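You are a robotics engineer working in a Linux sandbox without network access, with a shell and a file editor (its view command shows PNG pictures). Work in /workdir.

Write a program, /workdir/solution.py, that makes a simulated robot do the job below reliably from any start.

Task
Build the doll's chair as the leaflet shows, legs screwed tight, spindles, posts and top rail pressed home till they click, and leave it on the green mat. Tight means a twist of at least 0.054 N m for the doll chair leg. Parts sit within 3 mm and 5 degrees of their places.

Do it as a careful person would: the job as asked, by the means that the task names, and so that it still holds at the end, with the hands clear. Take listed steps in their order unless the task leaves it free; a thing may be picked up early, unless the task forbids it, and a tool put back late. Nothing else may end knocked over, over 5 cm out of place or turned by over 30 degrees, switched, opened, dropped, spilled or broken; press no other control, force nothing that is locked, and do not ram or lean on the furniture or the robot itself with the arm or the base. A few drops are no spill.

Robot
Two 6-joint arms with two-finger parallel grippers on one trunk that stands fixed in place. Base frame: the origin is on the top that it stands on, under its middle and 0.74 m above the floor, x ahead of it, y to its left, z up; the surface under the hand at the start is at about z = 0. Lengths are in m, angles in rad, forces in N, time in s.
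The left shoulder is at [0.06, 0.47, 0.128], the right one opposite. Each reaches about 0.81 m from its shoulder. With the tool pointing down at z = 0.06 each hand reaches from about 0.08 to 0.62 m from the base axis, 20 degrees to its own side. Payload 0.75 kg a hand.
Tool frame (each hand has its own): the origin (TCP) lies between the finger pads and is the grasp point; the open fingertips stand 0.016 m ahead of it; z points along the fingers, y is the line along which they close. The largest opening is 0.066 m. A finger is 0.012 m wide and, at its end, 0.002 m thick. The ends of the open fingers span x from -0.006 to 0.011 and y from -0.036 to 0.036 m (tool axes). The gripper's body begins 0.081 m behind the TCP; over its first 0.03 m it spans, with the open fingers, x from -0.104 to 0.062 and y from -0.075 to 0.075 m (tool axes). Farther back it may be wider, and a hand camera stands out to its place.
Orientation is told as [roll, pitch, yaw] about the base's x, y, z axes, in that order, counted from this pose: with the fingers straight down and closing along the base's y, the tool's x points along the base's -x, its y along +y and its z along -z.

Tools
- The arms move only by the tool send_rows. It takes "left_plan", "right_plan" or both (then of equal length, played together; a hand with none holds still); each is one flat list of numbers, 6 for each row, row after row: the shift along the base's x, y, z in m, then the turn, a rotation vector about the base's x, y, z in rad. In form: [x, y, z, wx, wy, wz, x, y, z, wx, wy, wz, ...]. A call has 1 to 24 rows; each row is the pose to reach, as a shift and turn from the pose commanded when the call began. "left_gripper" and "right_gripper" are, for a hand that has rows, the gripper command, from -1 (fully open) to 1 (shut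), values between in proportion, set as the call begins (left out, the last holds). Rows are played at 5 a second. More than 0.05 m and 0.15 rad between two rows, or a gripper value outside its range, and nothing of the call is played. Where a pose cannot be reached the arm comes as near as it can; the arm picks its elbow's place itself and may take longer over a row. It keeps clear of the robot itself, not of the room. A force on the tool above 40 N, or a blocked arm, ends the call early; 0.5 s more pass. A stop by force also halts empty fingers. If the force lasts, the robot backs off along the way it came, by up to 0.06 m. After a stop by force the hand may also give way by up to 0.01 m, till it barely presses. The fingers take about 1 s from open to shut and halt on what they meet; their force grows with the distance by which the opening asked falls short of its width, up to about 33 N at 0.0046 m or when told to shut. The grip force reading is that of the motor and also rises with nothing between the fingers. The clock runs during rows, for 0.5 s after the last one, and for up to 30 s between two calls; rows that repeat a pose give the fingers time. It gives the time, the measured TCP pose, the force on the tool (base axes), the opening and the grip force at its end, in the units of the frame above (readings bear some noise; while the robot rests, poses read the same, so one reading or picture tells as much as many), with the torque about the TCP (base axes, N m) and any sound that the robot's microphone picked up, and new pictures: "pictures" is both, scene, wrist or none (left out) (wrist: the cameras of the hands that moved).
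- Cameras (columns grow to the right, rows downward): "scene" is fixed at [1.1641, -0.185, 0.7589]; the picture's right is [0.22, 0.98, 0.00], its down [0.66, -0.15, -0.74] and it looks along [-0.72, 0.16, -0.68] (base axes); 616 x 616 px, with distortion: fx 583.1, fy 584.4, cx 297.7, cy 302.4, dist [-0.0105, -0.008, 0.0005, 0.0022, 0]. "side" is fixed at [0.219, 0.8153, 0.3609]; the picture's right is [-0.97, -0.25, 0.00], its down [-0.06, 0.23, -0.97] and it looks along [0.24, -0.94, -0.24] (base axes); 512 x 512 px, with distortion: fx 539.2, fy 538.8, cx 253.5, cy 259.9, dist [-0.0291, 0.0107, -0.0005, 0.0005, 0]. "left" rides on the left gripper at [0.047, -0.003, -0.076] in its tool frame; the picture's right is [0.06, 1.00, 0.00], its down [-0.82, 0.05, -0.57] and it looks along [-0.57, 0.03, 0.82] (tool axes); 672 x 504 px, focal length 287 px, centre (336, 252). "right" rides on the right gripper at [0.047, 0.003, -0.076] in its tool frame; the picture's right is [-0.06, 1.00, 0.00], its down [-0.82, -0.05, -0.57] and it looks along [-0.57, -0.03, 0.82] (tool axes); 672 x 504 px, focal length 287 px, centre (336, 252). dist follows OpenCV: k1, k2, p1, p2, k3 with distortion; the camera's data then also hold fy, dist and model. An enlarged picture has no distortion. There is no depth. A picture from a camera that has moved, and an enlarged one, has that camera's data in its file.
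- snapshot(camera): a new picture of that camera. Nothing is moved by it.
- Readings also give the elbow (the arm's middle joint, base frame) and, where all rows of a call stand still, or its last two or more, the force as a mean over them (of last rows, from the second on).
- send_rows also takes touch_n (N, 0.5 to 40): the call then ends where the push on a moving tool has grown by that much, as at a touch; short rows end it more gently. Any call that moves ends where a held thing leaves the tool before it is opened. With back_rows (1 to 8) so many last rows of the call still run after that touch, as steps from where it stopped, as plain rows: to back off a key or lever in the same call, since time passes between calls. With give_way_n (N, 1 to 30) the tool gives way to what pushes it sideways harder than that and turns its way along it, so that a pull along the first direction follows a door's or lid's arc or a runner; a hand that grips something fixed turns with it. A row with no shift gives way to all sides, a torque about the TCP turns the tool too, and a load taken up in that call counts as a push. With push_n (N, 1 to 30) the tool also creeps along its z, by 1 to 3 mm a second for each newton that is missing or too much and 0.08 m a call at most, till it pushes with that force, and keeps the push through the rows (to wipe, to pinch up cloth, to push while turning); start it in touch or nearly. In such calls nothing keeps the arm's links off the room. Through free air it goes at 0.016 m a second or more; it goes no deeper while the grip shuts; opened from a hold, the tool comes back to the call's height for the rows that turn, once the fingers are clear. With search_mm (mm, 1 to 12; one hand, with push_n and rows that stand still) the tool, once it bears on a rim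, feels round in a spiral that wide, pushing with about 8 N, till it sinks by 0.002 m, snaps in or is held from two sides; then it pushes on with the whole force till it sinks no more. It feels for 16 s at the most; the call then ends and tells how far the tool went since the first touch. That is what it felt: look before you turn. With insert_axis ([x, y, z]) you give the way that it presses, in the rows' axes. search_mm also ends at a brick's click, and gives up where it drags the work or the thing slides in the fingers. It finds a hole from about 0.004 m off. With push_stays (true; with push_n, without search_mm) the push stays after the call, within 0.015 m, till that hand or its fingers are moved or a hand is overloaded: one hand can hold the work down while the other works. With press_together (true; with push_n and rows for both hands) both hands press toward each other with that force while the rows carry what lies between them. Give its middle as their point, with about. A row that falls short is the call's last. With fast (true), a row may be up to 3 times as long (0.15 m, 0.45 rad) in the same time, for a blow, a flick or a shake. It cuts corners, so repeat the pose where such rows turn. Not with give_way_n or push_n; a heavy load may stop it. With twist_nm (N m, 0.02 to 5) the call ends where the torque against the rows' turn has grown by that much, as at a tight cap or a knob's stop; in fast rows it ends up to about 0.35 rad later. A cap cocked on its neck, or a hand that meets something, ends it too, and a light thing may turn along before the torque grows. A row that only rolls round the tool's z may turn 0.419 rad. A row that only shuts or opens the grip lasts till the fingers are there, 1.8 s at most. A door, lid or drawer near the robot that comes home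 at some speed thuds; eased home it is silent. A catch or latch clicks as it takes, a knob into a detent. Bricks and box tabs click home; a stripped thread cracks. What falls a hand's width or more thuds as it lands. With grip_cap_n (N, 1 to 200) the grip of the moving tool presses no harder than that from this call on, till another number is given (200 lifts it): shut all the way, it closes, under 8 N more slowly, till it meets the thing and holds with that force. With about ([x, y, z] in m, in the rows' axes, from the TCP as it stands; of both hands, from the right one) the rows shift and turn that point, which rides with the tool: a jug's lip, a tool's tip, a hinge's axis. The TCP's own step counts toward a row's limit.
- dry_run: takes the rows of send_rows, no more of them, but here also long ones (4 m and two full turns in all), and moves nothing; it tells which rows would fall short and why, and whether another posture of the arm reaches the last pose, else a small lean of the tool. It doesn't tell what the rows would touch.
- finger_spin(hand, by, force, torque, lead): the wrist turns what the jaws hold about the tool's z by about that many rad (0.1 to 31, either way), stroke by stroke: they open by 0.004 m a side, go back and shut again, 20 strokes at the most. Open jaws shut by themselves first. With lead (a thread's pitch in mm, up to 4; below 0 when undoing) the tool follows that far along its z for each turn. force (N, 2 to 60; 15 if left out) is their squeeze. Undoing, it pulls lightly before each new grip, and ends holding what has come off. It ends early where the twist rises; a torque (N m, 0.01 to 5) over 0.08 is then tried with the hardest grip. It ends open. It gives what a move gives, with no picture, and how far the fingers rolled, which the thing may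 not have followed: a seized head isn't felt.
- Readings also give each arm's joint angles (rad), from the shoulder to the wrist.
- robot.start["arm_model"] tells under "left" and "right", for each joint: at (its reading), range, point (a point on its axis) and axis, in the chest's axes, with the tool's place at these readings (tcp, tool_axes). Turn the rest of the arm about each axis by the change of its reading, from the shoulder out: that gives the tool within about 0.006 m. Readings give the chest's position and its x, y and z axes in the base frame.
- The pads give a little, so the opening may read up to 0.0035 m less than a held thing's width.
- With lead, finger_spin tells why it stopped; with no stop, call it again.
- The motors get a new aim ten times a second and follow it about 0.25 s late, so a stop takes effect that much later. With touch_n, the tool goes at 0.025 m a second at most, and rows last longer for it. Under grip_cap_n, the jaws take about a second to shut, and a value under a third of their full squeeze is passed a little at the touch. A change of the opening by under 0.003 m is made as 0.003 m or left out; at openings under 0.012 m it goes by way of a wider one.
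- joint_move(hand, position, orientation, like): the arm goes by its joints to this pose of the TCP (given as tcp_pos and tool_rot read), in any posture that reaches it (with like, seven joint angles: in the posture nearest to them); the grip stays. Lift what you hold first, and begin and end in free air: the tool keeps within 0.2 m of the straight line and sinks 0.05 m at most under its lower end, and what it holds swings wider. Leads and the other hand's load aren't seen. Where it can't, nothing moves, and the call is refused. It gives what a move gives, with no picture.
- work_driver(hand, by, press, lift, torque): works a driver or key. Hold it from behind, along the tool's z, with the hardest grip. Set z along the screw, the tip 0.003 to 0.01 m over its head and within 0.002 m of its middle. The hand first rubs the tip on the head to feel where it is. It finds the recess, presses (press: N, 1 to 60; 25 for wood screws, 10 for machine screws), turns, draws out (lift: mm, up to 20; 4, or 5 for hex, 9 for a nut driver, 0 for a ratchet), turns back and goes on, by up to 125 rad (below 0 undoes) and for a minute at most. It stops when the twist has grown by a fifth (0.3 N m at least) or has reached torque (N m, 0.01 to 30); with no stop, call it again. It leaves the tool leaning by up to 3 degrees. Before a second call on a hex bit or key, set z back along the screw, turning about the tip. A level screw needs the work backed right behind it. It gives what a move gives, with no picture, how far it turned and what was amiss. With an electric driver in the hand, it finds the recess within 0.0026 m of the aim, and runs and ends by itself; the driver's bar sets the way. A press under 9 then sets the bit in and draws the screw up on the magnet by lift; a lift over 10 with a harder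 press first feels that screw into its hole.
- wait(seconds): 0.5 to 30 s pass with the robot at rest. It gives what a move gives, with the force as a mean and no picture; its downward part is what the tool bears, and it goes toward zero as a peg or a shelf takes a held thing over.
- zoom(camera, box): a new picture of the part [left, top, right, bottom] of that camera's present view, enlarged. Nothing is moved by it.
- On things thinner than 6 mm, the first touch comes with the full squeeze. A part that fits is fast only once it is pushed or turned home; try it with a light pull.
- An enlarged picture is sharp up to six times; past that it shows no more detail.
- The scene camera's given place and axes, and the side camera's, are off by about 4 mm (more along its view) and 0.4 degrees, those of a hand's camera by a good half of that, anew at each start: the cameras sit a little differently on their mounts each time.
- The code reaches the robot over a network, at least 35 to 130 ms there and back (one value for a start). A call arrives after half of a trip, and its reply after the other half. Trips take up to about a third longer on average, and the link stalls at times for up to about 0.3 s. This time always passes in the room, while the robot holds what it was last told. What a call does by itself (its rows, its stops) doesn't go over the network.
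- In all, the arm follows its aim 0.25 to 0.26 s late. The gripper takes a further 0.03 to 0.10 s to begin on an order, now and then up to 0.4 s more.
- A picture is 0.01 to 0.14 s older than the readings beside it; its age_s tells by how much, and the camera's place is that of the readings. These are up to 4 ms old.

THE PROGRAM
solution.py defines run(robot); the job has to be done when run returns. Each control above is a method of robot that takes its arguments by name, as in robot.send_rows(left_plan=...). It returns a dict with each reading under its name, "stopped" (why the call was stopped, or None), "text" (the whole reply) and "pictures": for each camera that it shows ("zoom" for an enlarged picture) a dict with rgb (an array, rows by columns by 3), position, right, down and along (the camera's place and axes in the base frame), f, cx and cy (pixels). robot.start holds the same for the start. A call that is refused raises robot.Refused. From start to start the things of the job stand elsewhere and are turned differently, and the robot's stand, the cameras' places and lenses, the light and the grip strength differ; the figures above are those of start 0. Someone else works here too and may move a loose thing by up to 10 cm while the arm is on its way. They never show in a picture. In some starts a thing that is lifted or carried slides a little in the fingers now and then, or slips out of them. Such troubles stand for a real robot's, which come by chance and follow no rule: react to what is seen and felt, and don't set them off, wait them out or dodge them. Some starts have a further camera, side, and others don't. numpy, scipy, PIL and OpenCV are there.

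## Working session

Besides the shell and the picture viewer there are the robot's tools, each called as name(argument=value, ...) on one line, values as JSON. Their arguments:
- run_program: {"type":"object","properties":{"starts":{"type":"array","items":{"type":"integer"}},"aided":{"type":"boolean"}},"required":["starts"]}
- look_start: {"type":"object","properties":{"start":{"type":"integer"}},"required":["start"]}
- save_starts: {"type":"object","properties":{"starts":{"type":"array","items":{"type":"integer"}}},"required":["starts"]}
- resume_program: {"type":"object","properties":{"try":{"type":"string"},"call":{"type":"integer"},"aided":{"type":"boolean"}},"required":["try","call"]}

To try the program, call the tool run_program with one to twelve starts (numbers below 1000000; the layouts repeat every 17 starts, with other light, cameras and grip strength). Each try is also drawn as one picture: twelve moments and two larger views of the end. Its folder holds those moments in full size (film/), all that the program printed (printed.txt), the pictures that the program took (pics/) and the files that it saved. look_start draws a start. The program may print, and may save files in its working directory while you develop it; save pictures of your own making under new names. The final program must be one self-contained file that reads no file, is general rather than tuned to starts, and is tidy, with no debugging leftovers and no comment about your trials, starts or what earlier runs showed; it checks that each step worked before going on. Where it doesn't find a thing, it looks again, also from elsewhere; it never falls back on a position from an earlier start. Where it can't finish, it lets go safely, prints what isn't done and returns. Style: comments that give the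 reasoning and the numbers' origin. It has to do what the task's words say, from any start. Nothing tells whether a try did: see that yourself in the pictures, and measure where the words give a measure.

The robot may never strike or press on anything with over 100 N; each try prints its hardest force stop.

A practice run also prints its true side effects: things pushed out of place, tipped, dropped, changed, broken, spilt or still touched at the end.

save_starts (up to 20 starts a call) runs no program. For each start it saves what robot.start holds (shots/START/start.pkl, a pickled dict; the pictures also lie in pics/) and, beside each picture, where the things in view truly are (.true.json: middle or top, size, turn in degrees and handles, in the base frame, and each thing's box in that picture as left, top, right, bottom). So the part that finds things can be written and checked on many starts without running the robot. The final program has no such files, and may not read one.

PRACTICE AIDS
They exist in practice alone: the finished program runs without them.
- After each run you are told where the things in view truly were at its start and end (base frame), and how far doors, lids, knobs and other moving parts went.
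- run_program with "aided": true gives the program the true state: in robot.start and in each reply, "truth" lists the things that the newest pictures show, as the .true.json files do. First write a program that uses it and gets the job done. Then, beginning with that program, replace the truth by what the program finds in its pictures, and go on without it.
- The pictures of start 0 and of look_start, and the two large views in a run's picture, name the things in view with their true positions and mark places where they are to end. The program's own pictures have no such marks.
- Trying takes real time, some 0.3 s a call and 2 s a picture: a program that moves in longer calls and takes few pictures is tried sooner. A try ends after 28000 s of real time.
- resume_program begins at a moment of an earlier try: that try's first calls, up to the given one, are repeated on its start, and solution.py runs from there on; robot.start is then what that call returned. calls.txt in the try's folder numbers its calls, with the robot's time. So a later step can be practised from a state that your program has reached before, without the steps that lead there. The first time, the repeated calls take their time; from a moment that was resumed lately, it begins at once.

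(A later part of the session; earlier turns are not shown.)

```bash
cd /workdir; cat src/_head.txt src/a_geom.py src/b_arm.py src/c_move.py
```

```text
"""Builds the doll's chair: four legs are screwed into the upturned seat, the stool is stood up on the mat,
then the five spindles, the two corner posts and the top rail are pressed home, in the leaflet's order.

- Things are found by fitting models of their outlines to the edges in the pictures.
- The motors' readings are millimetres and degrees off, so both arms and all cameras are first calibrated
  on the seat's brass inserts.
- The joints are soft and stick. Moves are planned in joint space, with a model of that lag, and a force is
  made by aiming past a contact by as much as the joints give.
- Job.next_step picks each step from what is known of the work. A step that fails its check raises Trouble;
  the hands are then freed, everything is looked at anew and the job goes on from what is seen.

Units are m, rad and N. A pose is a 4 x 4 matrix in the base frame: T for a part, G for the tool.
"""
import collections
import copy
import functools
import itertools

import cv2
import numpy as np
from scipy.optimize import least_squares
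from scipy.spatial import ConvexHull
from scipy.spatial.transform import Rotation

EX, EY, EZ = np.eye(3)
DOWN = np.diag([-1.0, 1.0, -1.0])  # tool axes at roll = pitch = yaw = 0


class Trouble(Exception):
    """A step could not be done or did not pass its check."""


# ---------------------------------------------------------------- geometry

def unit(v):
    v = np.asarray(v, float)
    return v / np.maximum(np.linalg.norm(v, axis=-1, keepdims=True), 1e-12)


def norm(v):
    return float(np.linalg.norm(v))


def wrap(angle):
    return (angle + np.pi) % (2 * np.pi) - np.pi


def rot(vector):
    return cv2.Rodrigues(np.array(vector, float).reshape(3))[0]


def rotvec(matrix):
    return Rotation.from_matrix(matrix).as_rotvec()


def pose(position=(0, 0, 0), axes=None):
    T = np.zeros(np.shape(position)[:-1] + (4, 4)) + np.eye(4)
    T[..., :3, 3] = position
    if axes is not None:
        T[..., :3, :3] = axes
    return T


def inv(T):
    return pose(-T[:3, :3].T @ T[:3, 3], T[:3, :3].T)


def apply(T, points):
    return np.asarray(points, float) @ T[:3, :3].T + T[:3, 3]


def shifted(T, shift):
    return pose(T[:3, 3] + shift, T[:3, :3])


def turned(T, vector, about):
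    """T turned by a rotation vector about a point, both in base axes."""
    R = rot(vector)
    return pose(about + R @ (T[:3, 3] - about), R @ T[:3, :3])


def difference(A, B):
    """Shift and turn (base axes) that lead from pose B to pose A."""
    return np.r_[A[:3, 3] - B[:3, 3], rotvec(A[:3, :3] @ B[:3, :3].T)]


def stepped(T, step):
    return pose(T[:3, 3] + step[:3], rot(step[3:]) @ T[:3, :3])


def between(a, b):
    """Rotation vector of the shortest turn from direction a to direction b."""
    axis = np.cross(a, b)
    return unit(axis) * np.arctan2(norm(axis), np.dot(a, b))


def heading(v):
    return float(np.arctan2(v[1], v[0]))


def level(angle):
    return np.array([np.cos(angle), np.sin(angle), 0.0])


def tool_axes(towards, tilt=0.0, roll=0.0):
    """Fingers leaning by tilt from straight down to the heading; they close level at roll 0."""
    return rot(EZ * towards) @ rot(-EY * tilt) @ DOWN @ rot(EZ * roll)


def turns(angles, axis):
    """Stack of rotation matrices about base axis 1 (y) or 2 (z)."""
    i, j = (2, 0) if axis == 1 else (0, 1)
    R = np.zeros(np.shape(angles) + (3, 3))
    R[..., axis, axis] = 1
    R[..., i, i] = R[..., j, j] = np.cos(angles)
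    R[..., j, i] = np.sin(angles)
    R[..., i, j] = -np.sin(angles)
    return R


# ---------------------------------------------------------------- obstacles
# Each obstacle is a function from points (..., 3) to their distance from it.

def capsule(a, b, radius):
    a, b = np.array(a, float), np.array(b, float)

    def distance(p):
        t = np.clip((p - a) @ (b - a) / max(np.dot(b - a, b - a), 1e-12), 0, 1)
        return np.linalg.norm(p - a - t[..., None] * (b - a), axis=-1) - radius
    return distance


def block(T, size):
    back, half = inv(T), np.array(size) / 2

    def distance(p):
        d = np.abs(apply(back, p)) - half
        return np.linalg.norm(np.maximum(d, 0), axis=-1) + np.minimum(d.max(-1), 0)
    return distance


def balls(rows):
    centres, radii = rows[:, :3], rows[:, 3]

    def distance(p):
        square = (p * p).sum(-1)[..., None] - 2 * p @ centres.T + (centres * centres).sum(-1)
        return (np.sqrt(np.maximum(square, 0)) - radii).min(-1)
    return distance


def beads(a, b, radius, count):
    """Rows of x, y, z, radius along a line."""
    return np.c_[np.linspace(a, b, count), np.full(count, radius)]


# ---------------------------------------------------------------- the arms

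JOINTS = [0, 1, 3, 4, 5, 6]  # the third of the seven readings is a dummy
ELBOW_OFFSET = 0.0596        # the elbow stands this far ahead of the upper arm's line


# Balls that fill the links and the hand, each in its own frame; the outlines are from side views.
UPPER_ARM = np.vstack([beads((0, 0, 0.1), (0, 0, 0.25), 0.031, 9), [(0.03, 0, 0.295, 0.048), (0.06, 0, 0.3, 0.033)]])
FOREARM = np.vstack([beads((0, 0, 0.03), (0, 0, 0.15), 0.026, 6), beads((0, 0, 0.18), (0, 0, 0.27), 0.036, 4)])
PALM = np.vstack([beads((0, -0.056, -0.093), (0, 0.056, -0.093), 0.028, 5),          # finger rail
                  beads((0, 0, -0.125), (0, 0, -0.2), 0.036, 3),                     # wrist
                  beads((-0.09, -0.008, -0.117), (-0.09, 0.008, -0.117), 0.033, 2),  # block on a stalk
                  [(-0.048, 0, -0.12, 0.018), (0.047, 0, -0.08, 0.016)]])            # stalk, camera
FINGERTIP = 0.016


def finger_balls(opening):
    sections = ((0.011, 0.003, 0.002, 0.003), (0.0, 0.006, 0.005, 0.005), (-0.014, 0.01, 0.01, 0.008),
                (-0.032, 0.013, 0.016, 0.012), (-0.056, 0.013, 0.017, 0.013))
    return np.array([(i * x, j * (opening / 2 + out), z, radius)
                     for z, x, out, radius in sections for i in (-1, 1) for j in (-1, 1)])


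@functools.cache
def finger_skin(opening):
    """Points on the two wedges, close enough together that no rod passes between them."""
    points = []
    for back in np.arange(0, 0.07, 0.005):
        half, thick = min(0.006 + 0.34 * back, 0.025), min(0.002 + 0.49 * back, 0.027)
        across, out = (np.linspace(0, 1, int(size / 0.006) + 2) for size in (2 * half, thick))
        rim = [(u, v) for u in across for v in out if u in (0, 1) or v in (0, 1)]
        points += [(half * (2 * u - 1), j * (opening / 2 + thick * v), FINGERTIP - back) for u, v in rim for j in (-1, 1)]
    return np.array(points)


class Kinematics:
    """Closed-form model of one arm. Joint vectors are [heading, shoulder, elbow, forearm roll,
    wrist pitch, wrist roll], the left arm's mirrored readings turned to the right arm's signs."""

    def __init__(self, start, side):
        model = start["arm_model"][side]
        points = np.array(model["point"]) + start["chest position"]
        self.signs = np.array([-1, 1, 1, -1, 1, -1]) if side == "left" else np.ones(6)
        self.shoulder, self.stand, self.zeros = points[1], np.eye(3), np.zeros(6)
        self.upper = norm(points[3] - points[1])
        self.fore = norm(points[5] - points[3])
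        self.hand = norm(np.add(model["tcp"], start["chest position"]) - points[5])
        self.bend = np.arcsin(ELBOW_OFFSET / self.upper)
        limits = np.sort(np.array(model["range"])[JOINTS] * self.signs[:, None], axis=1)
        self.low, self.high = limits[:, 0] + 0.06, limits[:, 1] - 0.06
        # Nearly stretched, the elbow has to swing widely for a millimetre of reach.
        self.low[2] = self.bend + 0.22
        self.low[4] = 0.2  # a straight wrist is singular

    def frames(self, q):
        """Axes of the upper arm, forearm and tool and places of elbow, wrist and TCP."""
        q = np.asarray(q, float) + self.zeros
        waist = self.stand @ turns(q[..., 0], 2)
        upper = waist @ turns(q[..., 1], 1)
        fore = waist @ turns(q[..., 1] + q[..., 2], 1)
        tool = fore @ turns(q[..., 3], 2) @ turns(q[..., 4], 1) @ turns(q[..., 5], 2)
        elbow = self.shoulder + upper @ (self.upper * np.array([np.sin(self.bend), 0, np.cos(self.bend)]))
        wrist = elbow + self.fore * fore[..., 2]
        return upper, fore, tool, elbow, wrist, wrist + self.hand * tool[..., 2]

    def forward(self, q):
        _, _, tool, _, _, tcp = self.frames(q)
        return pose(tcp, tool)

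    def jacobian(self, q, point):
        """Shift of a point that rides with the tool, and the tool's turn, for each joint (6 x 6)."""
        upper, fore, tool, elbow, wrist, _ = self.frames(q)
        pitch = fore @ turns(q[3] + self.zeros[3], 2)
        axes = np.array([self.stand[:, 2], upper[:, 1], fore[:, 1], fore[:, 2], pitch[:, 1], tool[:, 2]])
        levers = point - np.array([self.shoulder, self.shoulder, elbow, wrist, wrist, wrist])
        return np.c_[np.cross(axes, levers), axes].T

    def solutions(self, T):
        """Both wrist postures (elbow up) for a tool pose, limits not checked."""
        wrist = (T[:3, 3] - self.hand * T[:3, 2] - self.shoulder) @ self.stand
        reach = norm(wrist)
        cosine = (reach ** 2 - self.upper ** 2 - self.fore ** 2) / (2 * self.upper * self.fore)
        if abs(cosine) > 1:
            return []
        fold = np.arccos(cosine)
        lean = np.arccos(wrist[2] / reach) - np.arctan2(self.fore * np.sin(fold), self.upper + self.fore * cosine)
        arm = [heading(wrist), lean - self.bend, fold + self.bend]
        W = (self.stand @ turns(arm[0], 2) @ turns(lean + fold, 1)).T @ T[:3, :3]
        roll, spin = np.arctan2(W[1, 2], W[0, 2]), np.arctan2(W[2, 1], -W[2, 0])
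        pitch = np.arccos(np.clip(W[2, 2], -1, 1))
        return [wrap(np.array(arm + hand) - self.zeros)
                for hand in ([roll, pitch, spin], [roll + np.pi, -pitch, spin + np.pi])]

    def inverse(self, T, near):
        """The posture for a tool pose that continues from near, or None."""
        found = self.solutions(T)
        return min(found, key=lambda q: norm(q - near)) if found else None

    def room(self, q):
        """How far the joints are from their limits."""
        return min(np.min(q - self.low), np.min(self.high - q))

    def posture(self, T):
        """The working posture (wrist bent down) for a tool pose, or None."""
        found = self.solutions(T)
        return found[0] if found and self.room(found[0]) > 0 else None

    def body(self, q, tool_balls):
        """Centres (..., n, 3) and radii (n) of balls that fill the arm and its hand."""
        upper, fore, tool, elbow, _, tcp = self.frames(q)
        links = ((upper, self.shoulder, UPPER_ARM), (fore, elbow, FOREARM), (tool, tcp, tool_balls))
        centres = [np.asarray(at)[..., None, :] + b[:, :3] @ np.swapaxes(R, -1, -2) for R, at, b in links]
        return np.concatenate(centres, axis=-2), np.concatenate([b[:, 3] for _, _, b in links])


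STICKY = np.array([0, 1, 1, 0, 0, 0], bool)  # shoulder and elbow have a wide friction band
STIFFNESS = np.array([150, 300, 300, 55, 55, 10])  # N m / rad, from pressing on the table


class Arm(Kinematics):
    """One arm with its camera. Its poses are the true ones, as far as they are calibrated;
    self.motors is the model by which the robot reads and commands."""

    # Spread of the errors: joint zeros, the foot's place and lean, the camera's place and axes.
    SPREAD = np.r_[0.015, 0.01, 0.01, [0.05] * 3, [0.005] * 3, [0.008] * 2, [0.002] * 3, [0.003] * 3]

    def __init__(self, cell, side):
        start = cell.robot.start
        super().__init__(start, side)
        self.cell, self.name, self.motors = cell, side, Kinematics(start, side)
        self.read(start)
        self.given_mount = inv(self.motors.forward(self.q)) @ camera_pose(start["pictures"][side])
        self.correct(np.zeros(len(self.SPREAD)))
        self.lens = Picture(start["pictures"][side], self)
        self.aim = self.q             # commanded joints
        self.way = np.ones(6)         # the way each joint last moved
        self.bias = np.zeros((2, 6))  # lag beyond the model's, moving down and up
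        self.unloaded = self.bias
        self.grasp = 0.0              # the opening with which it took its load

    def correct(self, errors):
        self.errors = errors
        self.zeros, self.shoulder = errors[:6], self.motors.shoulder + errors[6:9]
        self.stand = rot([errors[9], errors[10], 0])
        self.mount = self.given_mount @ stepped(np.eye(4), errors[11:])

    def stance(self, given):
        """The posture in which a picture with that given camera pose was taken."""
        q = self.motors.inverse(given @ inv(self.given_mount), self.q)
        return self.q if q is None or np.abs(q - self.q).max() > 0.03 else q

    def camera(self, q=None):
        return self.forward(self.q if q is None else q) @ self.mount

    def read(self, reply):
        side = self.name
        if side + "_tcp_pos" not in reply:
            return
        axes = Rotation.from_euler("xyz", reply[side + "_tool_rot"]).as_matrix() @ DOWN
        coarse = np.array(reply[side + "_joint angles"])[JOINTS] * self.signs
        fine = self.motors.inverse(pose(reply[side + "_tcp_pos"], axes), coarse)
        # The joint readings come in steps of 1.5 mrad; the tool's pose is read more finely.
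        self.q = fine if fine is not None and np.abs(fine - coarse).max() < 0.03 else coarse
        self.opening = reply[side + "_gripper_width"]
        self.squeeze = reply[side + "_grasp_force"]
        self.force = np.array(reply[side + "_contact_force"])
        self.twist = float(np.dot(reply[side + "_wrist_torque"], axes[:, 2]))

    @property
    def T(self):
        return self.forward(self.q)

    @property
    def hand_balls(self):
        """Balls of the hand and of what it holds (tool frame)."""
        back = inv(self.T)
        load = [part.balls(back @ part.T) for part in self.cell.parts if part.rides_with(self)]
        return np.vstack([PALM, finger_balls(self.opening)] + load)

    def lag(self, q, way):
        """How far the joints rest from their aim: they sag under gravity, and friction holds them
        back by a band that grows with the load (figures from moving each joint to and fro)."""
        _, fore, tool, _, wrist, _ = self.frames(q)
        reach = norm((wrist - self.shoulder)[:2])
        hand = -self.jacobian(q, wrist + tool[:, 2])[2, 3:5]
        sag = np.r_[0, 0.038 * reach, 0.009 * norm(fore[:2, 2]), 0.01 * hand, 0]
        band = np.r_[0.001, 0.028 * reach, 0.007, 0, 0, 0]
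        return sag - band * way + self.bias[(way > 0).astype(int), range(6)]

    def swing(self, q):
        """Go by the joints; this also fixes the commanded pose anew."""
        T = self.motors.forward(q)
        like = np.insert(q * self.signs, 2, 0.0)
        self.cell.call("joint_move", hand=self.name, position=T[:3, 3].tolist(), like=like.tolist(),
                       orientation=Rotation.from_matrix(T[:3, :3] @ DOWN).as_euler("xyz").tolist())
        self.aim = np.array(q)

    def command(self, aims, **options):
        """Send commanded postures as rows, 24 to a call, with more between those too far apart."""
        rows = [self.aim]
        for aim in aims:
            step = difference(self.motors.forward(aim), self.motors.forward(rows[-1]))
            count = int(max(norm(step[:3]) / 0.045, norm(step[3:]) / 0.135)) + 1
            rows += list(np.linspace(rows[-1], aim, count + 1)[1:])
        for first in range(1, len(rows), 24):
            start, part = self.motors.forward(self.aim), rows[first:first + 24]
            plan = np.concatenate([difference(self.motors.forward(q), start) for q in part])
            reply = self.send(plan, part[-1], **options)
        return reply

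    def send(self, plan, aim, **options):
        reply = self.cell.call("send_rows", **{self.name + "_plan": plan.tolist()}, **options)
        self.aim = self.q if reply["stopped"] else aim  # a stop makes the measured pose the commanded one
        if reply["stopped"]:
            raise Trouble(f"the {self.name} arm {reply['stopped']}")
        return reply

    def follow(self, postures, free=True, **options):
        """Pass through postures, commanding ahead of them by the lag that each joint will have.
        After a move through free air the lag that is left improves the model."""
        aims, last = [], self.q
        for q in postures:
            moved = np.abs(q - last) > 0.0007
            self.way = np.where(moved, np.sign(q - last), self.way)
            last = np.where(moved, q, last)
            aims.append(q - self.lag(q, self.way))
        if free:
            # The robot ignores steps under about 1 mm and 5 mrad. A last step that stays inside
            # the shoulder's friction band moves nothing, but makes it take up the exact aim.
            aims += [aims[-1] - [0, 0.008 * self.way[1], 0, 0, 0, 0], aims[-1]]
        reply = self.command(aims, **options)
        if free:
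            left = self.q - self.aim - self.lag(self.q, self.way)
            self.bias[(self.way > 0).astype(int), range(6)] += left * STICKY
            self.bias += left * [0.6, 0, 0, 0.4, 0.4, 0.4]  # these scatter by 2 mrad: average them
        return reply

    def settle(self, T, point=(0, 0, 0), tolerance=0.0006, tries=12):
        """Correct until a point of the tool frame is where the pose T has it."""
        for attempt in range(tries + 1):
            at = apply(self.T, point)
            miss = np.r_[apply(T, point) - at, difference(T, self.T)[3:]]
            near = abs(miss[2]) < 2 * tolerance and norm(miss[3:]) < 0.012
            if attempt == tries or near and norm(miss[:2]) < tolerance:
                return
            # The last bit is left to the joints that do not stick.
            used = ~STICKY if near and norm(miss[:2]) < 0.002 else np.ones(6, bool)
            weights = np.array([1, 1, 0.3, 0.04, 0.04, 0.04])
            step = np.linalg.lstsq(self.jacobian(self.q, at) * used * weights[:, None], miss * weights, rcond=1e-4)[0]
            self.follow([self.q + step])

    def relax(self):
        """Aim at the middle of the friction bands: from their edges the joints creep by up to 10 mm."""
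        middle = (self.lag(self.q, np.ones(6)) + self.lag(self.q, -np.ones(6))) / 2
        self.command([np.where(STICKY, self.q - middle, self.aim)])

    def jaws(self, opening, force=200):
        """Options of a move that opens the fingers to a width, or shuts them (0) with a force."""
        return {self.name + "_gripper": float(np.clip(1 - opening / 0.033, -1, 1)), "grip_cap_n": force}

    def grip(self, opening, force=200, rows=4):
        return self.command([self.aim] * rows, **self.jaws(opening, force))

    def take(self, part, force, pressing=False):
        """Shut the fingers on a part. If they are pressing on the table, they slide along it under the part."""
        if not pressing:
            self.relax()
        self.grip(0, force, 6)
        self.grasp, self.unloaded = self.opening, self.bias.copy()
        if abs(self.opening - part.across(inv(part.T) @ self.T)) > 0.005:
            raise Trouble(f"the fingers missed the {part.name}")

    def holds(self):
        return abs(self.opening - self.grasp) < 0.004

    def lean(self, point, force):
        """Change of the aim at which the springy joints push with a force at a point."""
        return self.jacobian(self.q, point)[:3].T @ force / STIFFNESS

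    def roll(self, angle):
        """Turn the wrist's last joint alone, which may go 0.419 rad a row."""
        count, axis = int(abs(angle) / 0.41) + 1, self.motors.forward(self.aim)[:3, 2]
        plan = np.concatenate([np.r_[0, 0, 0, axis * angle * (i + 1) / count] for i in range(count)])
        self.send(plan, self.aim + np.eye(6)[5] * angle)

    def spaced(self, corners, speed=1.0):
        """Postures along a path through corners, eased at both ends and inside a row's limits."""
        fine = np.vstack([np.linspace(a, b, 20, endpoint=False) for a, b in zip(corners, corners[1:])] + [corners[-1]])
        _, _, tool, _, _, tcp = self.frames(fine)
        cost = np.max([np.linalg.norm(np.diff(tcp, axis=0), axis=1) / 0.03,
                       np.linalg.norm(np.diff(tool, axis=0), axis=(1, 2)) / np.sqrt(2) / 0.095,
                       np.abs(np.diff(fine, axis=0)).max(1) / 0.12], axis=0)
        run = np.r_[0, np.cumsum(cost + 1e-9)]
        t = np.linspace(0, 1, int(np.ceil(run[-1] / speed)) + 1)[1:]
        at = (t - 0.45 * np.sin(2 * np.pi * t) / (2 * np.pi)) * run[-1]
        return list(np.stack([np.interp(at, run, fine[:, j]) for j in range(6)], axis=1))

    def straight(self, A, B, near, step=0.005):
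        """Postures on the straight way from pose A (left out) to pose B, or None if out of reach."""
        gap, postures = difference(B, A), []
        count = int(max(norm(gap[:3]), 0.2 * norm(gap[3:])) / step) + 1
        for share in np.linspace(0, 1, count + 1)[1:]:
            q = self.inverse(stepped(A, share * gap), near)
            if q is None or self.room(q) < -0.05 or np.abs(q - near).max() > 0.5:
                return None
            postures.append(q)
            near = q
        return postures

    def glide(self, poses, step=0.005, **options):
        """Go straight to a tool pose, or through several, by that step a row."""
        postures, last = [self.q], self.T
        for T in np.reshape(poses, (-1, 4, 4)):
            more, last = self.straight(last, T, postures[-1], step), T
            if more is None:
                raise Trouble(f"the {self.name} arm cannot reach that far")
            postures += more
        return self.follow(postures[1:], **options)

    def clearance(self, q, obstacles, hand):
        """Least gap between the obstacles and the arm at postures q (..., 6), with those hand balls."""
        centres, radii = self.body(q, hand)
        return np.min([(distance(centres) - radii).min(-1) for distance in obstacles], axis=0)

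    def balls(self, q=None):
        return np.column_stack(self.body(self.q if q is None else q, self.hand_balls))

    def bare(self, q):
        """The balls of the arm without its load."""
        return np.column_stack(self.body(q, np.vstack([PALM, finger_balls(self.opening)])))

    def rate(self, poses, obstacles, opening):
        """How well the arm can take tool poses in turn: 1 with ample room, 0 or less if not at all."""
        postures = []
        for T in poses:
            postures.append(self.posture(T))
            if postures[-1] is None or np.abs(postures[-1] - postures[max(len(postures) - 2, 0)]).max() > 1:
                return -9.0
        gap = self.clearance(np.array(postures), obstacles, PALM).min() / 0.03
        if gap > 0:
            skin = np.vstack([apply(T, finger_skin(opening)) for T in poses])
            gap = min(gap, min(distance(skin).min() for distance in obstacles) / 0.008, 1)
        return gap * (0.5 + 0.5 * min(min(self.room(q) for q in postures) / 0.4, 1))

    def route(self, start, goal, obstacles, margin=0.03):
        """Corners of a joint path that keeps the margin, or near its ends as much of it as they have.
        Trees of random postures grow from both ends till they meet."""
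        hand, tips, draw = self.hand_balls, np.array([start, goal]), self.cell.draw
        ends = self.clearance(tips, obstacles, hand)

        def free(a, b):
            q = np.linspace(a, b, int(np.abs(b - a).max() / 0.03) + 3)
            away = np.abs(q[:, None] - tips).max(-1)
            needed = np.minimum(margin, (ends - 0.002 + 1.3 * margin * away).min(-1))
            return all(np.all(self.clearance(q[part], obstacles, hand) >= needed[part]) for part in (slice(None, None, -6), slice(None)))

        def shortened(path):
            skip = next(i for i in range(len(path) - 1, 0, -1) if i == 1 or free(path[0], path[i]))
            return path[:1] + (shortened(path[skip:]) if skip < len(path) - 1 else path[-1:])

        if free(start, goal):
            return [start, goal]
        trees = [[[start]], [[goal]]]
        for spread in np.linspace(0.15, 1.0, 900):
            fewest = min(trees, key=len)
            via = (start + (goal - start) * draw.uniform(-0.1, 1.1, 6) + 0.5 * spread * draw.normal(size=6) if draw.random() < 0.6
                   else fewest[draw.integers(len(fewest))][-1] + 0.15 * draw.normal(size=6))
            via, joined = np.clip(via, self.low, self.high), []
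            for tree in trees if free(via, via) else ():
                for path in sorted(tree, key=lambda path: norm(path[-1] - via) + 0.2 * len(path))[:3]:
                    if free(path[-1], via):
                        tree.append(path + [via])
                        joined.append(tree[-1])
                        break
            if len(joined) == 2:
                return shortened(joined[0] + joined[1][-2::-1])
        if margin < 0.012:
            raise Trouble(f"no free way for the {self.name} arm")
        return self.route(start, goal, obstacles, margin / 2)
```

```bash
cd /workdir; cat src/d_view.py src/e_fit.py src/f_parts.py
```

```text
# ---------------------------------------------------------------- pictures

def camera_pose(data):
    u, _, vt = np.linalg.svd(np.array([data["right"], data["down"], data["along"]], float).T)
    return pose(data["position"], u @ vt)


class FixedCamera:
    SPREAD = np.r_[0.004, 0.004, 0.008, [0.007] * 3]  # of its place and axes, as given

    def __init__(self, start, name):
        self.name, self.given = name, camera_pose(start["pictures"][name])
        self.correct(np.zeros(6))
        self.lens = Picture(start["pictures"][name], self)

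    def correct(self, errors):
        self.errors = errors

    def stance(self, given):
        return None

    def camera(self, q=None):
        return self.given @ stepped(np.eye(4), self.errors)


class Picture:
    def __init__(self, data, owner):
        self.rgb = np.asarray(data["rgb"])[..., :3].astype(np.float32)
        self.owner, self.stance = owner, owner.stance(camera_pose(data))
        self.T = owner.camera(self.stance)
        self.focal = np.array([data["f"], data.get("fy", data["f"])])
        self.centre = np.array([data["cx"], data["cy"]]) - 0.5  # array indices count from a pixel's middle
        self.dist = np.array(data.get("dist", np.zeros(5)), float)
        self.size = np.array(self.rgb.shape[1::-1])
        self.blockers = np.zeros((0, 4))  # balls of the arms, which hide what is behind them

    def shade(self):
        """Logarithm of the colours: an edge then reads alike in light and in shadow."""
        return np.log(cv2.GaussianBlur(self.rgb, (0, 0), 1.0) + 40)

    @property
    def eye(self):
        return self.T[:3, 3]

    def placed(self, T):
        """The same picture with its camera at another pose."""
        other = copy.copy(self)
        other.T = T
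        return other

    def tinted(self, tint):
        """The same picture in the lightest of some mixes of its colours, up to a limit, if there is a tint."""
        other = copy.copy(self)
        if tint is not None:
            mixes, limit = tint
            other.rgb = np.dstack([np.clip((self.rgb @ np.float32(mixes).T).max(2), 0, limit)] * 3)
            other.__dict__.pop("shade", None)
        return other

    def distort(self, flat):
        k1, k2, p1, p2, k3 = self.dist
        x, y = flat[..., 0], flat[..., 1]
        r = np.minimum(x * x + y * y, 1.5)
        gain = 1 + r * (k1 + r * (k2 + r * k3))
        return np.stack([x * gain + 2 * p1 * x * y + p2 * (r + 2 * x * x),
                         y * gain + 2 * p2 * x * y + p1 * (r + 2 * y * y)], axis=-1)

    def project(self, points):
        seen = apply(inv(self.T), points)
        flat = seen[..., :2] / np.maximum(seen[..., 2:], 1e-4)
        return (self.distort(flat) if self.dist.any() else flat) * self.focal + self.centre

    def rays(self, pixels):
        flat = wanted = (np.asarray(pixels, float) - self.centre) / self.focal
        for _ in range(4):
            flat = flat + wanted - self.distort(flat)
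        return unit(np.concatenate([flat, np.ones_like(flat[..., :1])], axis=-1)) @ self.T[:3, :3].T

    def at_height(self, pixels, z):
        rays = self.rays(pixels)
        return self.eye + rays * ((z - self.eye[2]) / rays[..., 2:])

    def inside(self, pixels, margin=2):
        return np.all((pixels > margin) & (pixels < self.size - 1 - margin), axis=-1)

    def shows(self, points, blockers):
        return self.inside(self.project(points)) & in_sight(self.eye, points, blockers)

    def pixel(self, point):
        """Width of a pixel at that point."""
        return apply(inv(self.T), point)[..., 2] / self.focal[0]


def sample(image, pixels):
    pixels = np.asarray(pixels, np.float32)
    flat = pixels.reshape(pixels.shape[0], -1, 2)
    found = cv2.remap(image, flat, None, cv2.INTER_LINEAR, borderMode=cv2.BORDER_REPLICATE)
    return found.reshape(pixels.shape[:-1] + image.shape[2:])


def peaks(score, least, apart):
    """Row and column of local maxima, the best first."""
    top = cv2.dilate(score, np.ones((2 * apart + 1,) * 2, np.uint8))
    found = np.argwhere((score >= top) & (score > least))
    return found[np.argsort(-score[tuple(found.T)])]


def find_discs(picture, plane, extent, radius):
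    """Middles of round patches that are lighter and warmer than the dark paint around them, on the
    xy plane of a pose. The picture is first redrawn as seen square to that plane."""
    warm = picture.rgb @ np.float32([1, 1, -0.9])
    warm = np.log(cv2.GaussianBlur(np.maximum(warm, 0), (0, 0), 0.8) + 25)
    cell = radius / 10
    ticks = np.arange(-extent, extent, cell)
    grid = np.stack([*np.meshgrid(ticks, ticks), np.zeros((len(ticks),) * 2)], axis=-1)
    flat = cv2.GaussianBlur(sample(warm, picture.project(apply(plane, grid))), (0, 0), 0.8)
    slope = np.stack(np.gradient(flat)[::-1], axis=-1)
    slope /= np.linalg.norm(slope, axis=-1, keepdims=True) + 0.02
    offsets = np.stack(np.meshgrid(*[np.arange(-14.0, 15)] * 2), axis=-1)
    rim = np.exp(-0.5 * (np.linalg.norm(offsets, axis=-1) - 10) ** 2)
    kernel = -unit(offsets) * (rim / rim.sum())[..., None]
    score = sum(cv2.filter2D(slope[..., i], -1, kernel[..., i]) for i in (0, 1))
    spokes = np.array([level(a) for a in np.linspace(0, 2 * np.pi, 48, endpoint=False)])
    along = radius * np.linspace(0.78, 1.3, 27)
    found = []
    for row, column in peaks(score, 0.3, 12)[:16]:
        middle = grid[row, column]
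        for _ in range(2):
            pixels = picture.project(apply(plane, middle + spokes[:, None] * along[:, None]))
            fall = np.maximum(-np.diff(sample(np.exp(warm), pixels), axis=1), 0)
            fall = np.maximum(fall - 0.5 * fall.max(1, keepdims=True), 0) + 1e-9
            edge = fall @ (along[1:] + along[:-1]) / 2 / fall.sum(1)
            # Until the camera is calibrated the redrawn disc is an ellipse.
            terms = np.c_[spokes[:, :2], np.ones(48), spokes[:, 0] * spokes[:, 1], spokes[:, 0] ** 2 - 0.5]
            weight = np.ones(48)
            for _ in range(6):
                fit = np.linalg.lstsq(terms * weight[:, None], edge * weight, rcond=None)[0]
                miss = np.abs(edge - terms @ fit) / max(0.02 * radius, 0.3 * picture.pixel(plane[:3, 3]))
                weight = 1 / (1 + miss ** 2)
            middle = middle + np.r_[fit[:2], 0]
        if np.mean(miss < 1.5) > 0.7 and picture.inside(pixels).all():
            found.append(apply(plane, middle))
    return np.reshape(found, (-1, 3))


# ---------------------------------------------------------------- outline fitting
# A shape is a list of convex solids, each its corner points and its tone (-1 dark, 1 light).

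def outline(picture, solids, count=220):
    """Points on the outline of solids, their outward normals in the picture and their tones."""
    hulls = []
    for corners, _ in solids:
        pixels = picture.project(corners)
        order = cv2.convexHull(pixels.astype(np.float32), returnPoints=False)[:, 0]
        sides = np.roll(pixels[order], -1, axis=0) - pixels[order]
        hulls.append((corners[order], pixels[order], unit(sides[:, ::-1] * [1, -1]), np.linalg.norm(sides, axis=1)))
    spacing = max(sum(hull[3].sum() for hull in hulls) / count, 2.0)
    depths = [np.linalg.norm(corners - picture.eye, axis=1).max() for corners, _ in solids]
    found = []
    for i, (corners, _, normals, lengths) in enumerate(hulls):
        run = np.r_[0, np.cumsum(lengths)]
        at = np.arange(spacing / 2, run[-1], spacing)
        side = np.searchsorted(run, at) - 1
        share = ((at - run[side]) / lengths[side])[:, None]
        points = corners[side] * (1 - share) + np.roll(corners, -1, axis=0)[side] * share
        pixels = picture.project(points)
        seen = np.ones(len(at), bool)
        for j, (_, rim, outward, _) in enumerate(hulls):
            if j != i and (solids[j][1] == solids[i][1] or depths[j] < depths[i]):
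                seen &= (((pixels + normals[side])[:, None] - rim) * outward).sum(-1).max(1) > 0
        found.append(np.c_[points, normals[side], np.full(len(at), solids[i][1])][seen])
    found = np.vstack(found)
    return found[:, :3], found[:, 3:5], found[:, 5]


def in_sight(eye, points, blockers):
    """Which points no ball (rows of x, y, z, radius) hides from the eye."""
    centres, radii = blockers[:, :3] - eye, blockers[:, 3]
    outside = np.linalg.norm(centres, axis=1) > radii + 0.004  # a hand's camera sits inside its own ball
    centres, radii = centres[outside], radii[outside]
    along = np.clip(unit(points - eye) @ centres.T, 0, np.linalg.norm(points - eye, axis=1)[:, None])
    square = (centres * centres).sum(1) - 2 * along * (unit(points - eye) @ centres.T) + along ** 2
    return np.all(square > radii ** 2, axis=1)


def edges_across(picture, pixels, normals, tones, reach, keep=5):
    """Offsets (pixels) and strengths (0 to 1) of the clearest edges along each normal."""
    steps = np.arange(-reach - 1.0, reach + 2)
    shade = sample(picture.shade, pixels[:, None] + normals[:, None] * steps[:, None])
    slope = shade[:, 2:] - shade[:, :-2]
    size = np.linalg.norm(slope, axis=2) / np.sqrt(3)
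    before, here, after = size[:, :-2], size[:, 1:-1], size[:, 2:]
    # A dark part is mostly darker than its ground, but gloss can turn that round.
    expected = slope[:, 1:-1].sum(2) * tones[:, None] < 0
    strength = (here >= before) * (here > after) * here ** 2 / (here ** 2 + 0.1 ** 2) * np.where(expected, 1, 0.4)
    offsets = steps[2:-2] + np.clip(0.5 * (after - before) / np.maximum(2 * here - before - after, 1e-6), -1, 1)
    best = np.argsort(-strength, axis=1)[:, :keep]
    return np.take_along_axis(offsets, best, 1), np.take_along_axis(strength, best, 1)


def freedoms(T, shifts=(), spins=(), about=None):
    """Columns of shift and turn by which a pose may be off: one standard deviation each."""
    lever = T[:3, 3] - (T[:3, 3] if about is None else about)
    return np.array([np.r_[s, 0, 0, 0] for s in shifts] + [np.r_[np.cross(w, lever), w] for w in spins]).T


def sliding(T, shift, turn):
    return freedoms(T, [EX * shift, EY * shift], [EZ * turn])


def fit_shape(shape, T, free, pictures):
    """The pose near T at which the shape's outline lies best on the edges of the pictures, for each
    picture that shows it the share of the outline that found an edge, and the share of all votes that it
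    won. Each picture may also show the shape a little fatter or thinner, so that no distance is read from
    a width."""
    count, draw = free.shape[1], np.random.default_rng(0)
    x = np.zeros(count + len(pictures))
    for stage in range(3):
        now = stepped(T, free @ x[:count])
        solids, parts = [(apply(now, corners), tone) for corners, tone in shape], []
        for index, picture in enumerate(pictures):
            found = outline(picture, solids)
            seen = picture.shows(found[0], picture.blockers)
            points, normals, tones = (column[seen] for column in found)
            if len(points) < 12:
                continue
            pixels, each = picture.project(points), np.ones(len(points))
            moves = free[:3].T[:, None] + np.cross(free[3:].T[:, None], points - now[:3, 3])
            slopes = ((picture.project(points + 0.01 * moves) - pixels) * normals).sum(-1).T * 100
            spread = np.linalg.norm(slopes, axis=1).max()
            swell = np.eye(len(pictures))[index] * np.hypot(0.5, 0.0004 / picture.pixel(points.mean(0)))  # blur, size
            offsets, strengths = edges_across(picture, pixels, normals, tones, int(6 + (2.5, 0.4, 0)[stage] * spread))
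            # The points of one long edge err together, and must not outvote a rod's short ends.
            votes = 2 / np.sqrt(((normals @ normals.T > 0.95) & (tones[:, None] == tones)).sum(1))
            parts.append((np.c_[slopes, np.outer(each, swell)], offsets - swell @ x[count:], strengths, votes,
                          each * max(1.5, (0.3, 0.08, 0)[stage] * spread), each * index))
        if not parts:
            return T, np.zeros(1), 0.0
        slopes, offsets, strengths, votes, widths, source = (np.concatenate(column) for column in zip(*parts))

        def support(trials, width):
            gaps = offsets - ((trials - x) @ slopes.T)[..., None]
            return strengths * np.exp(-0.5 * (gaps / width[:, None]) ** 2)

        def best(trials, width, keep):
            score = support(trials, width).max(-1) @ votes - 0.5 * (trials ** 2).sum(1)
            return trials[np.argsort(-score)[:keep]]

        scatter = draw.normal(size=((900, 100, 1)[stage], len(x))) * (np.arange(len(x)) < count)
        trials = best(np.vstack([x, x + (1.1, 0.15, 0)[stage] * scatter]), widths, 14)
        for share in np.linspace(0, 1, 10):
            width = widths ** (1 - share) * 0.8 ** share
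            weights = support(trials, width)
            weights *= (weights == weights.max(-1, keepdims=True)) * (votes / width ** 2)[:, None]
            normal = np.einsum("ni,tn,nj->tij", slopes, weights.sum(-1), slopes, optimize=True) + np.eye(len(x))
            trials = x + np.linalg.solve(normal, ((weights * offsets).sum(-1) @ slopes - x)[..., None])[..., 0]
        trials = best(trials, np.full(len(widths), 1.2), 1)
        hits = support(trials, np.full(len(widths), 2.0))[0].max(-1)
        x = trials[0]
    quality = np.array([hits[source == i].mean() for i in np.unique(source)])
    return stepped(T, free @ x[:count]), quality, np.average(hits, weights=votes)


def edge_maps(picture, slack):
    """For 16 directions, how clear an edge lies within slack pixels across which it gets lighter that
    way. Clutter has edges of all directions and scores nothing, like what is hidden or outside."""
    slope = np.stack(np.gradient(picture.shade.mean(2))[::-1], axis=-1)
    size = np.linalg.norm(slope, axis=-1) + 1e-6
    disc, maps = cv2.getStructuringElement(cv2.MORPH_ELLIPSE, (2 * int(slack) + 1,) * 2), []
    for angle in np.arange(16) * np.pi / 8:
        clear = size ** 2 / (size ** 2 + 0.07 ** 2) * np.maximum(slope @ level(angle)[:2] / size, 0) ** 8
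        maps.append(cv2.GaussianBlur(cv2.dilate(clear.astype(np.float32), disc), (0, 0), 0.5 * slack))
    seen = np.pad(np.ones(size.shape, np.uint8)[1:-1, 1:-1], 1)
    for ball in picture.blockers[picture.pixel(picture.blockers[:, :3]) * picture.focal[0] > 0.1]:
        middle = np.clip(picture.project(ball[:3]), -1e4, 1e4).round().astype(int).tolist()
        cv2.circle(seen, middle, int(ball[3] / picture.pixel(ball[:3]) + slack), 0, -1)
    return (maps - np.mean(maps, axis=0)) * seen


def search(picture, shape, rests, middle, reach, step, count=6):
    """The likeliest poses of a shape that lies within reach of a point in one of some resting poses,
    at any yaw. Its outline changes slowly with the place, so it is made once for a tile of places."""
    maps, found = edge_maps(picture, max(0.6 * step / picture.pixel(middle), 1)), []
    tiles = int(np.ceil(reach / 0.16))

    def grid(ticks):
        return np.array([(x, y, 0) for x in ticks for y in ticks])

    shifts = grid(np.arange(-reach / tiles, reach / tiles, step))
    for rest, tile in itertools.product(rests, grid(np.arange(1 - tiles, tiles, 2) * reach / tiles)):
        width = max(np.linalg.norm((corners @ rest[:3, :3].T)[:, :2], axis=1).max() for corners, _ in shape)
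        for yaw in np.linspace(0, 2 * np.pi, int(4 * width / step) + 1, endpoint=False):
            T = pose(np.r_[middle[:2], rest[2, 3]] + tile, rot(EZ * yaw) @ rest[:3, :3])
            points, normals, tones = outline(picture, [(apply(T, corners), tone) for corners, tone in shape], 64)
            ways = np.round(np.arctan2(*(-normals.T * tones)[::-1]) * 8 / np.pi).astype(int) % 16
            pixels = np.clip(picture.project(points + shifts[:, None]) + 0.5, 0, picture.size - 1).astype(int)
            score = maps[ways, pixels[..., 1], pixels[..., 0]].mean(1)
            found += [(score[i], shifted(T, shifts[i])) for i in np.argsort(-score)[:2]]
    best = []
    for score, T in sorted(found, key=lambda f: -f[0]):
        if len(best) < count and all(norm(difference(T, other) * [1, 1, 1, 0.05, 0.05, 0.05]) > 0.02 for other in best):
            best.append(T)
    return best


# ---------------------------------------------------------------- the parts
# All sizes were measured in calibrated close-ups of the kit.

MAT_TOP, RACK_TOP = 0.005, 0.015
SEAT_SIZE = np.array([0.1632, 0.139, 0.022])
# Seat frame: origin in its middle, y to the back, z up when the chair stands.
INSERTS = np.array([[0.058, -0.048, -0.011], [-0.058, -0.048, -0.011], [0.052, 0.04, -0.011], [-0.052, 0.04, -0.011]])
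INSERT_RADIUS = 0.007
HOLES = np.array([(x, 55 - 19 * (x / 64) ** 2, 11) for x in (-64, -42, -21, 0, 21, 42, 64)]) / 1000
HOLE_RADIUS = 0.0055  # of the mouths: 5 mm for a spindle, 6 mm for a post
ARC_RADIUS, ARC_ANGLE = 0.1186, 0.637  # the rail's middle line: its radius and half its angle
FLIPPED = rot(EX * np.pi)
ROUND = np.radians(np.arange(0, 360, 10))
BROWN, GREEN, BLUE = (1, 0, -1), (-2, 3, -1), (-1.2, 0, 2)  # mixes in which wood, the mat and paper are light


def ring(radius, z, count=20):
    return np.array([radius * level(a) + z * EZ for a in np.linspace(0, 2 * np.pi, count, endpoint=False)])


def lathed(profile, tone):
    """A convex solid from pairs of height and radius in mm."""
    return np.vstack([ring(radius, z) for z, radius in profile]) / 1000, tone


def resting(corners, centre):
    """The poses in which a body can rest on the table: any small tilt would raise its centre of mass."""
    rests = []
    for down in ConvexHull(corners).equations[:, :3]:
        R = rot(between(down + 1e-6, -EZ))
        heights = ((corners - centre) @ R.T @ unit(np.vstack([-EZ, ring(0.25, -1)])).T).max(0)
        if heights.argmin() == 0 and all(R[2] @ rest[2, :3] < 0.95 for rest in rests):
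            rests.append(pose(EZ * np.max(corners @ down), R))
    return rests


class Part:
    """A thing with a pose: on the table, or riding with a parent (an arm or the seat)."""
    name, shape, beads = "", [], np.zeros((0, 4))
    spins = [0.0]     # turns about its z axis that leave it the same
    rest = pose()     # the way it is laid on the table
    slides = []       # moves that change its outline so little that a fit can be caught at one of them
    tint = None       # colours in which it stands out, for Picture.tinted
    clear = 0.45      # the share of its outline that a picture must show
    lost = False      # known not to be at its pose

    def __init__(self, T):
        self.parent, self.local = None, T

    @property
    def T(self):
        return self.local if self.parent is None else self.parent.T @ self.local

    @T.setter
    def T(self, T):
        self.local = T if self.parent is None else inv(self.parent.T) @ T

    def attach(self, parent):
        T, self.parent = self.T, parent
        self.T = T

    def rides_with(self, other):
        return self is other or self.parent is other or isinstance(self.parent, Part) and self.parent.parent is other

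    def balls(self, T=None):
        return np.c_[apply(self.T if T is None else T, self.beads[:, :3]), self.beads[:, 3]]

    def corners(self):
        return apply(self.T, np.vstack([corners for corners, _ in self.shape]))

    def obstacle(self):
        return balls(self.balls())

    def across(self, grip):
        """Its width in a grip (a tool pose in its frame)."""
        return self.width


class Piece(Part):
    """A part that is fitted to the seat, and may fall on the way."""
    fast = False   # screwed or clicked home
    home = None    # its pose in the seat's frame when it is fast
    doubt = 0.002  # how far beside its hole it may seem to be when it is in, along x and y

    @property
    def tint(self):
        """Shadows along a tray's rim look like rods, but they keep their colour; black paint has none."""
        return ([BROWN, GREEN], 80) if self.lost else None


class Rod(Piece):
    """Frame: origin at the tip that goes into the seat, z along it."""
    length = shank = girth = width = 0.0  # whole length, of the tip, greatest radius, width in the grip
    spins = ROUND

    @property
    def ends(self):
        return apply(self.T, [[0, 0, 0], [0, 0, self.length]])

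    @property
    def rest(self):
        return pose([-self.length / 2, 0, self.girth], rot(EY * np.pi / 2))

    @property
    def reversal(self):
        """The turn after which it looks much the same."""
        return pose(EZ * self.length, FLIPPED)

    def obstacle(self):
        a, b = apply(self.T, [[0, 0, self.girth], [0, 0, self.length - self.girth / 2]])
        return capsule(a, b, self.girth)


class Leg(Rod):
    name, length, shank, girth, width, doubt = "leg", 0.132, 0.007, 0.0105, 0.0165, 0.005
    shape = [lathed([(7, 9.7), (29, 10.5), (131.5, 8.3)], -1)]
    beads = beads((0, 0, 0.01), (0, 0, 0.124), 0.0105, 9)


TOP_TENON = lathed([(117, 3), (121, 3), (124, 1.4)], 1)


class Spindle(Rod):
    name, length, shank, girth, width = "spindle", 0.124, 0.009, 0.0054, 0.008
    shape = [lathed([(9, 4.8), (49, 5.4), (117, 4.0)], -1), TOP_TENON, lathed([(0, 2.3), (1.5, 3.5), (9, 3.5)], 1)]
    beads = beads((0, 0, 0.005), (0, 0, 0.119), 0.0055, 15)


class Post(Rod):
    name, length, shank, girth, width = "post", 0.124, 0.009, 0.0074, 0.0115
    shape = [lathed([(9, 6.6), (49, 7.4), (117, 6.0)], -1), TOP_TENON, lathed([(0, 3.3), (1.5, 4.5), (9, 4.5)], 1)]
    beads = beads((0, 0, 0.007), (0, 0, 0.117), 0.0075, 12)


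def seat_rim(z, inset=0.0):
    """The seat's outline: corners rounded by 42 mm at the back and 20 mm at the front."""
    half, points = SEAT_SIZE[:2] / 2, []
    for k, (signs, radius) in enumerate((((1, 1), 0.042), ((-1, 1), 0.042), ((-1, -1), 0.02), ((1, -1), 0.02))):
        middle = np.r_[(half - radius) * signs, z]
        points += [middle + (radius - inset) * level(a) for a in (k + np.linspace(0, 1, 9)) * np.pi / 2]
    return np.array(points)


class Seat(Part):
    name, width = "seat", SEAT_SIZE[2]
    shape = [(np.vstack([seat_rim(-0.011, 0.0015), seat_rim(-0.0095), seat_rim(0.0095), seat_rim(0.011, 0.0015)]), -1)]
    beads = np.vstack([beads((-x, y, 0), (x, y, 0), 0.012, 8)
                       for x, y in zip([0.068, 0.071, 0.071, 0.071, 0.071, 0.068, 0.05], np.linspace(-0.059, 0.059, 7))])
    rest = pose(EZ * SEAT_SIZE[2] / 2, FLIPPED)

    def obstacle(self):
        return block(self.T, SEAT_SIZE)


def on_arc(angle):
    return ARC_RADIUS * np.array([np.sin(angle), np.cos(angle) - 1, 0])


def rail_piece(*angles):
    pillar, tone = lathed([(-15, 8.2), (13, 8.2), (15, 6.2)], -1)
    return np.vstack([pillar + on_arc(angle) for angle in angles]), tone


class Rail(Piece):
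    """Frame: origin half way up at the top of its arc, which bulges toward y."""
    name, width, height, girth, doubt = "rail", 0.017, 0.03, 0.0082, (0.012, 0.005)
    rest, reversal = pose(EZ * height / 2), pose(axes=rot(EY * np.pi))
    slides = [pose(on_arc(angle), rot(-EZ * angle)) for angle in (-0.12, -0.06, 0.06, 0.12)]
    shape = [rail_piece(a, a + ARC_ANGLE / 4) for a in np.arange(-4, 4) * ARC_ANGLE / 4]
    beads = np.array([np.r_[on_arc(a) + EZ * z, 0.009] for a in np.linspace(-ARC_ANGLE, ARC_ANGLE, 15) for z in (-0.007, 0.007)])

    def across(self, grip):
        return self.height if abs(grip[2, 1]) > 0.7 else self.width


def rectangle(x, y, z):
    return np.array([(x, y, z), (-x, y, z), (-x, -y, z), (x, -y, z)])


class Tray(Part):
    """Frame: origin under its middle. A board with holes, the rack, holds rods upright in it."""
    name, width, half, floor, height = "tray", 0.005, np.array([0.125, 0.145]), 0.006, 0.016
    shape = [(np.vstack([rectangle(*half, 0), rectangle(*half, height)]), 1)]
    rack, slots, drawn, clear = None, [], False, 0.6  # at a wrong yaw two of four legs still fit

    def obstacle(self):
        back = inv(self.T)

        def distance(p):
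            p = apply(back, p)
            outside = (np.abs(p[..., :2]) - self.half).max(-1)
            rim = np.maximum(np.abs(outside + self.width / 2) - self.width / 2, p[..., 2] - self.height)
            return np.min([rim, np.maximum(outside, p[..., 2] - self.floor), type(self).rack(p)], axis=0)
        return distance


class LegTray(Tray):
    rack = block(pose([0, -0.05, 0]), [0.15, 0.125, 2 * RACK_TOP])
    slots = [(Leg, (x, y, 0.008)) for x in (-0.045, 0.045) for y in (-0.0875, -0.0125)]


class UprightTray(Tray):
    rack = block(pose([0, -0.025, 0]), [0.2, 0.14, 2 * RACK_TOP])
    slots = ([(Spindle, (x, -0.07, 0.007)) for x in (-0.075, -0.025, 0.025, 0.075)]
             + [(Post, (-0.06, 0.02, 0.007)), (Spindle, (0, 0.02, 0.007)), (Post, (0.06, 0.02, 0.007))])


class Mat(Part):
    name, half, floor, tint = "mat", np.array([0.11, 0.1]), MAT_TOP, ([GREEN], 999)
    shape = [(rectangle(*half, floor), 1)]

    def obstacle(self):
        return block(self.T, 2 * np.r_[self.half, self.floor])


class Leaflet(Part):
    """Frame: origin on the table. An A3 sheet that faces -y leans back on a stand."""
    name, sheet, tint = "leaflet", pose([0, -0.024, 0.1335], rot(EX * 1.0725)), ([BLUE], 999)
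    shape = [(np.array([(x, y, z) for x in (-0.21, 0.21) for y, z in ((-0.096, 0.002), (0.056, 0.265))]), 1)]
    beads = np.c_[apply(sheet, [(x, y, -0.01) for x in np.linspace(-0.19, 0.19, 11) for y in np.linspace(-0.12, 0.125, 8)]),
                  np.full(88, 0.026)]

    def obstacle(self):
        pieces = block(self.T @ self.sheet, [0.42, 0.297, 0.002]), block(self.T @ pose([0, 0.03, 0.06]), [0.42, 0.13, 0.12])
        return lambda p: np.minimum(pieces[0](p), pieces[1](p))
```

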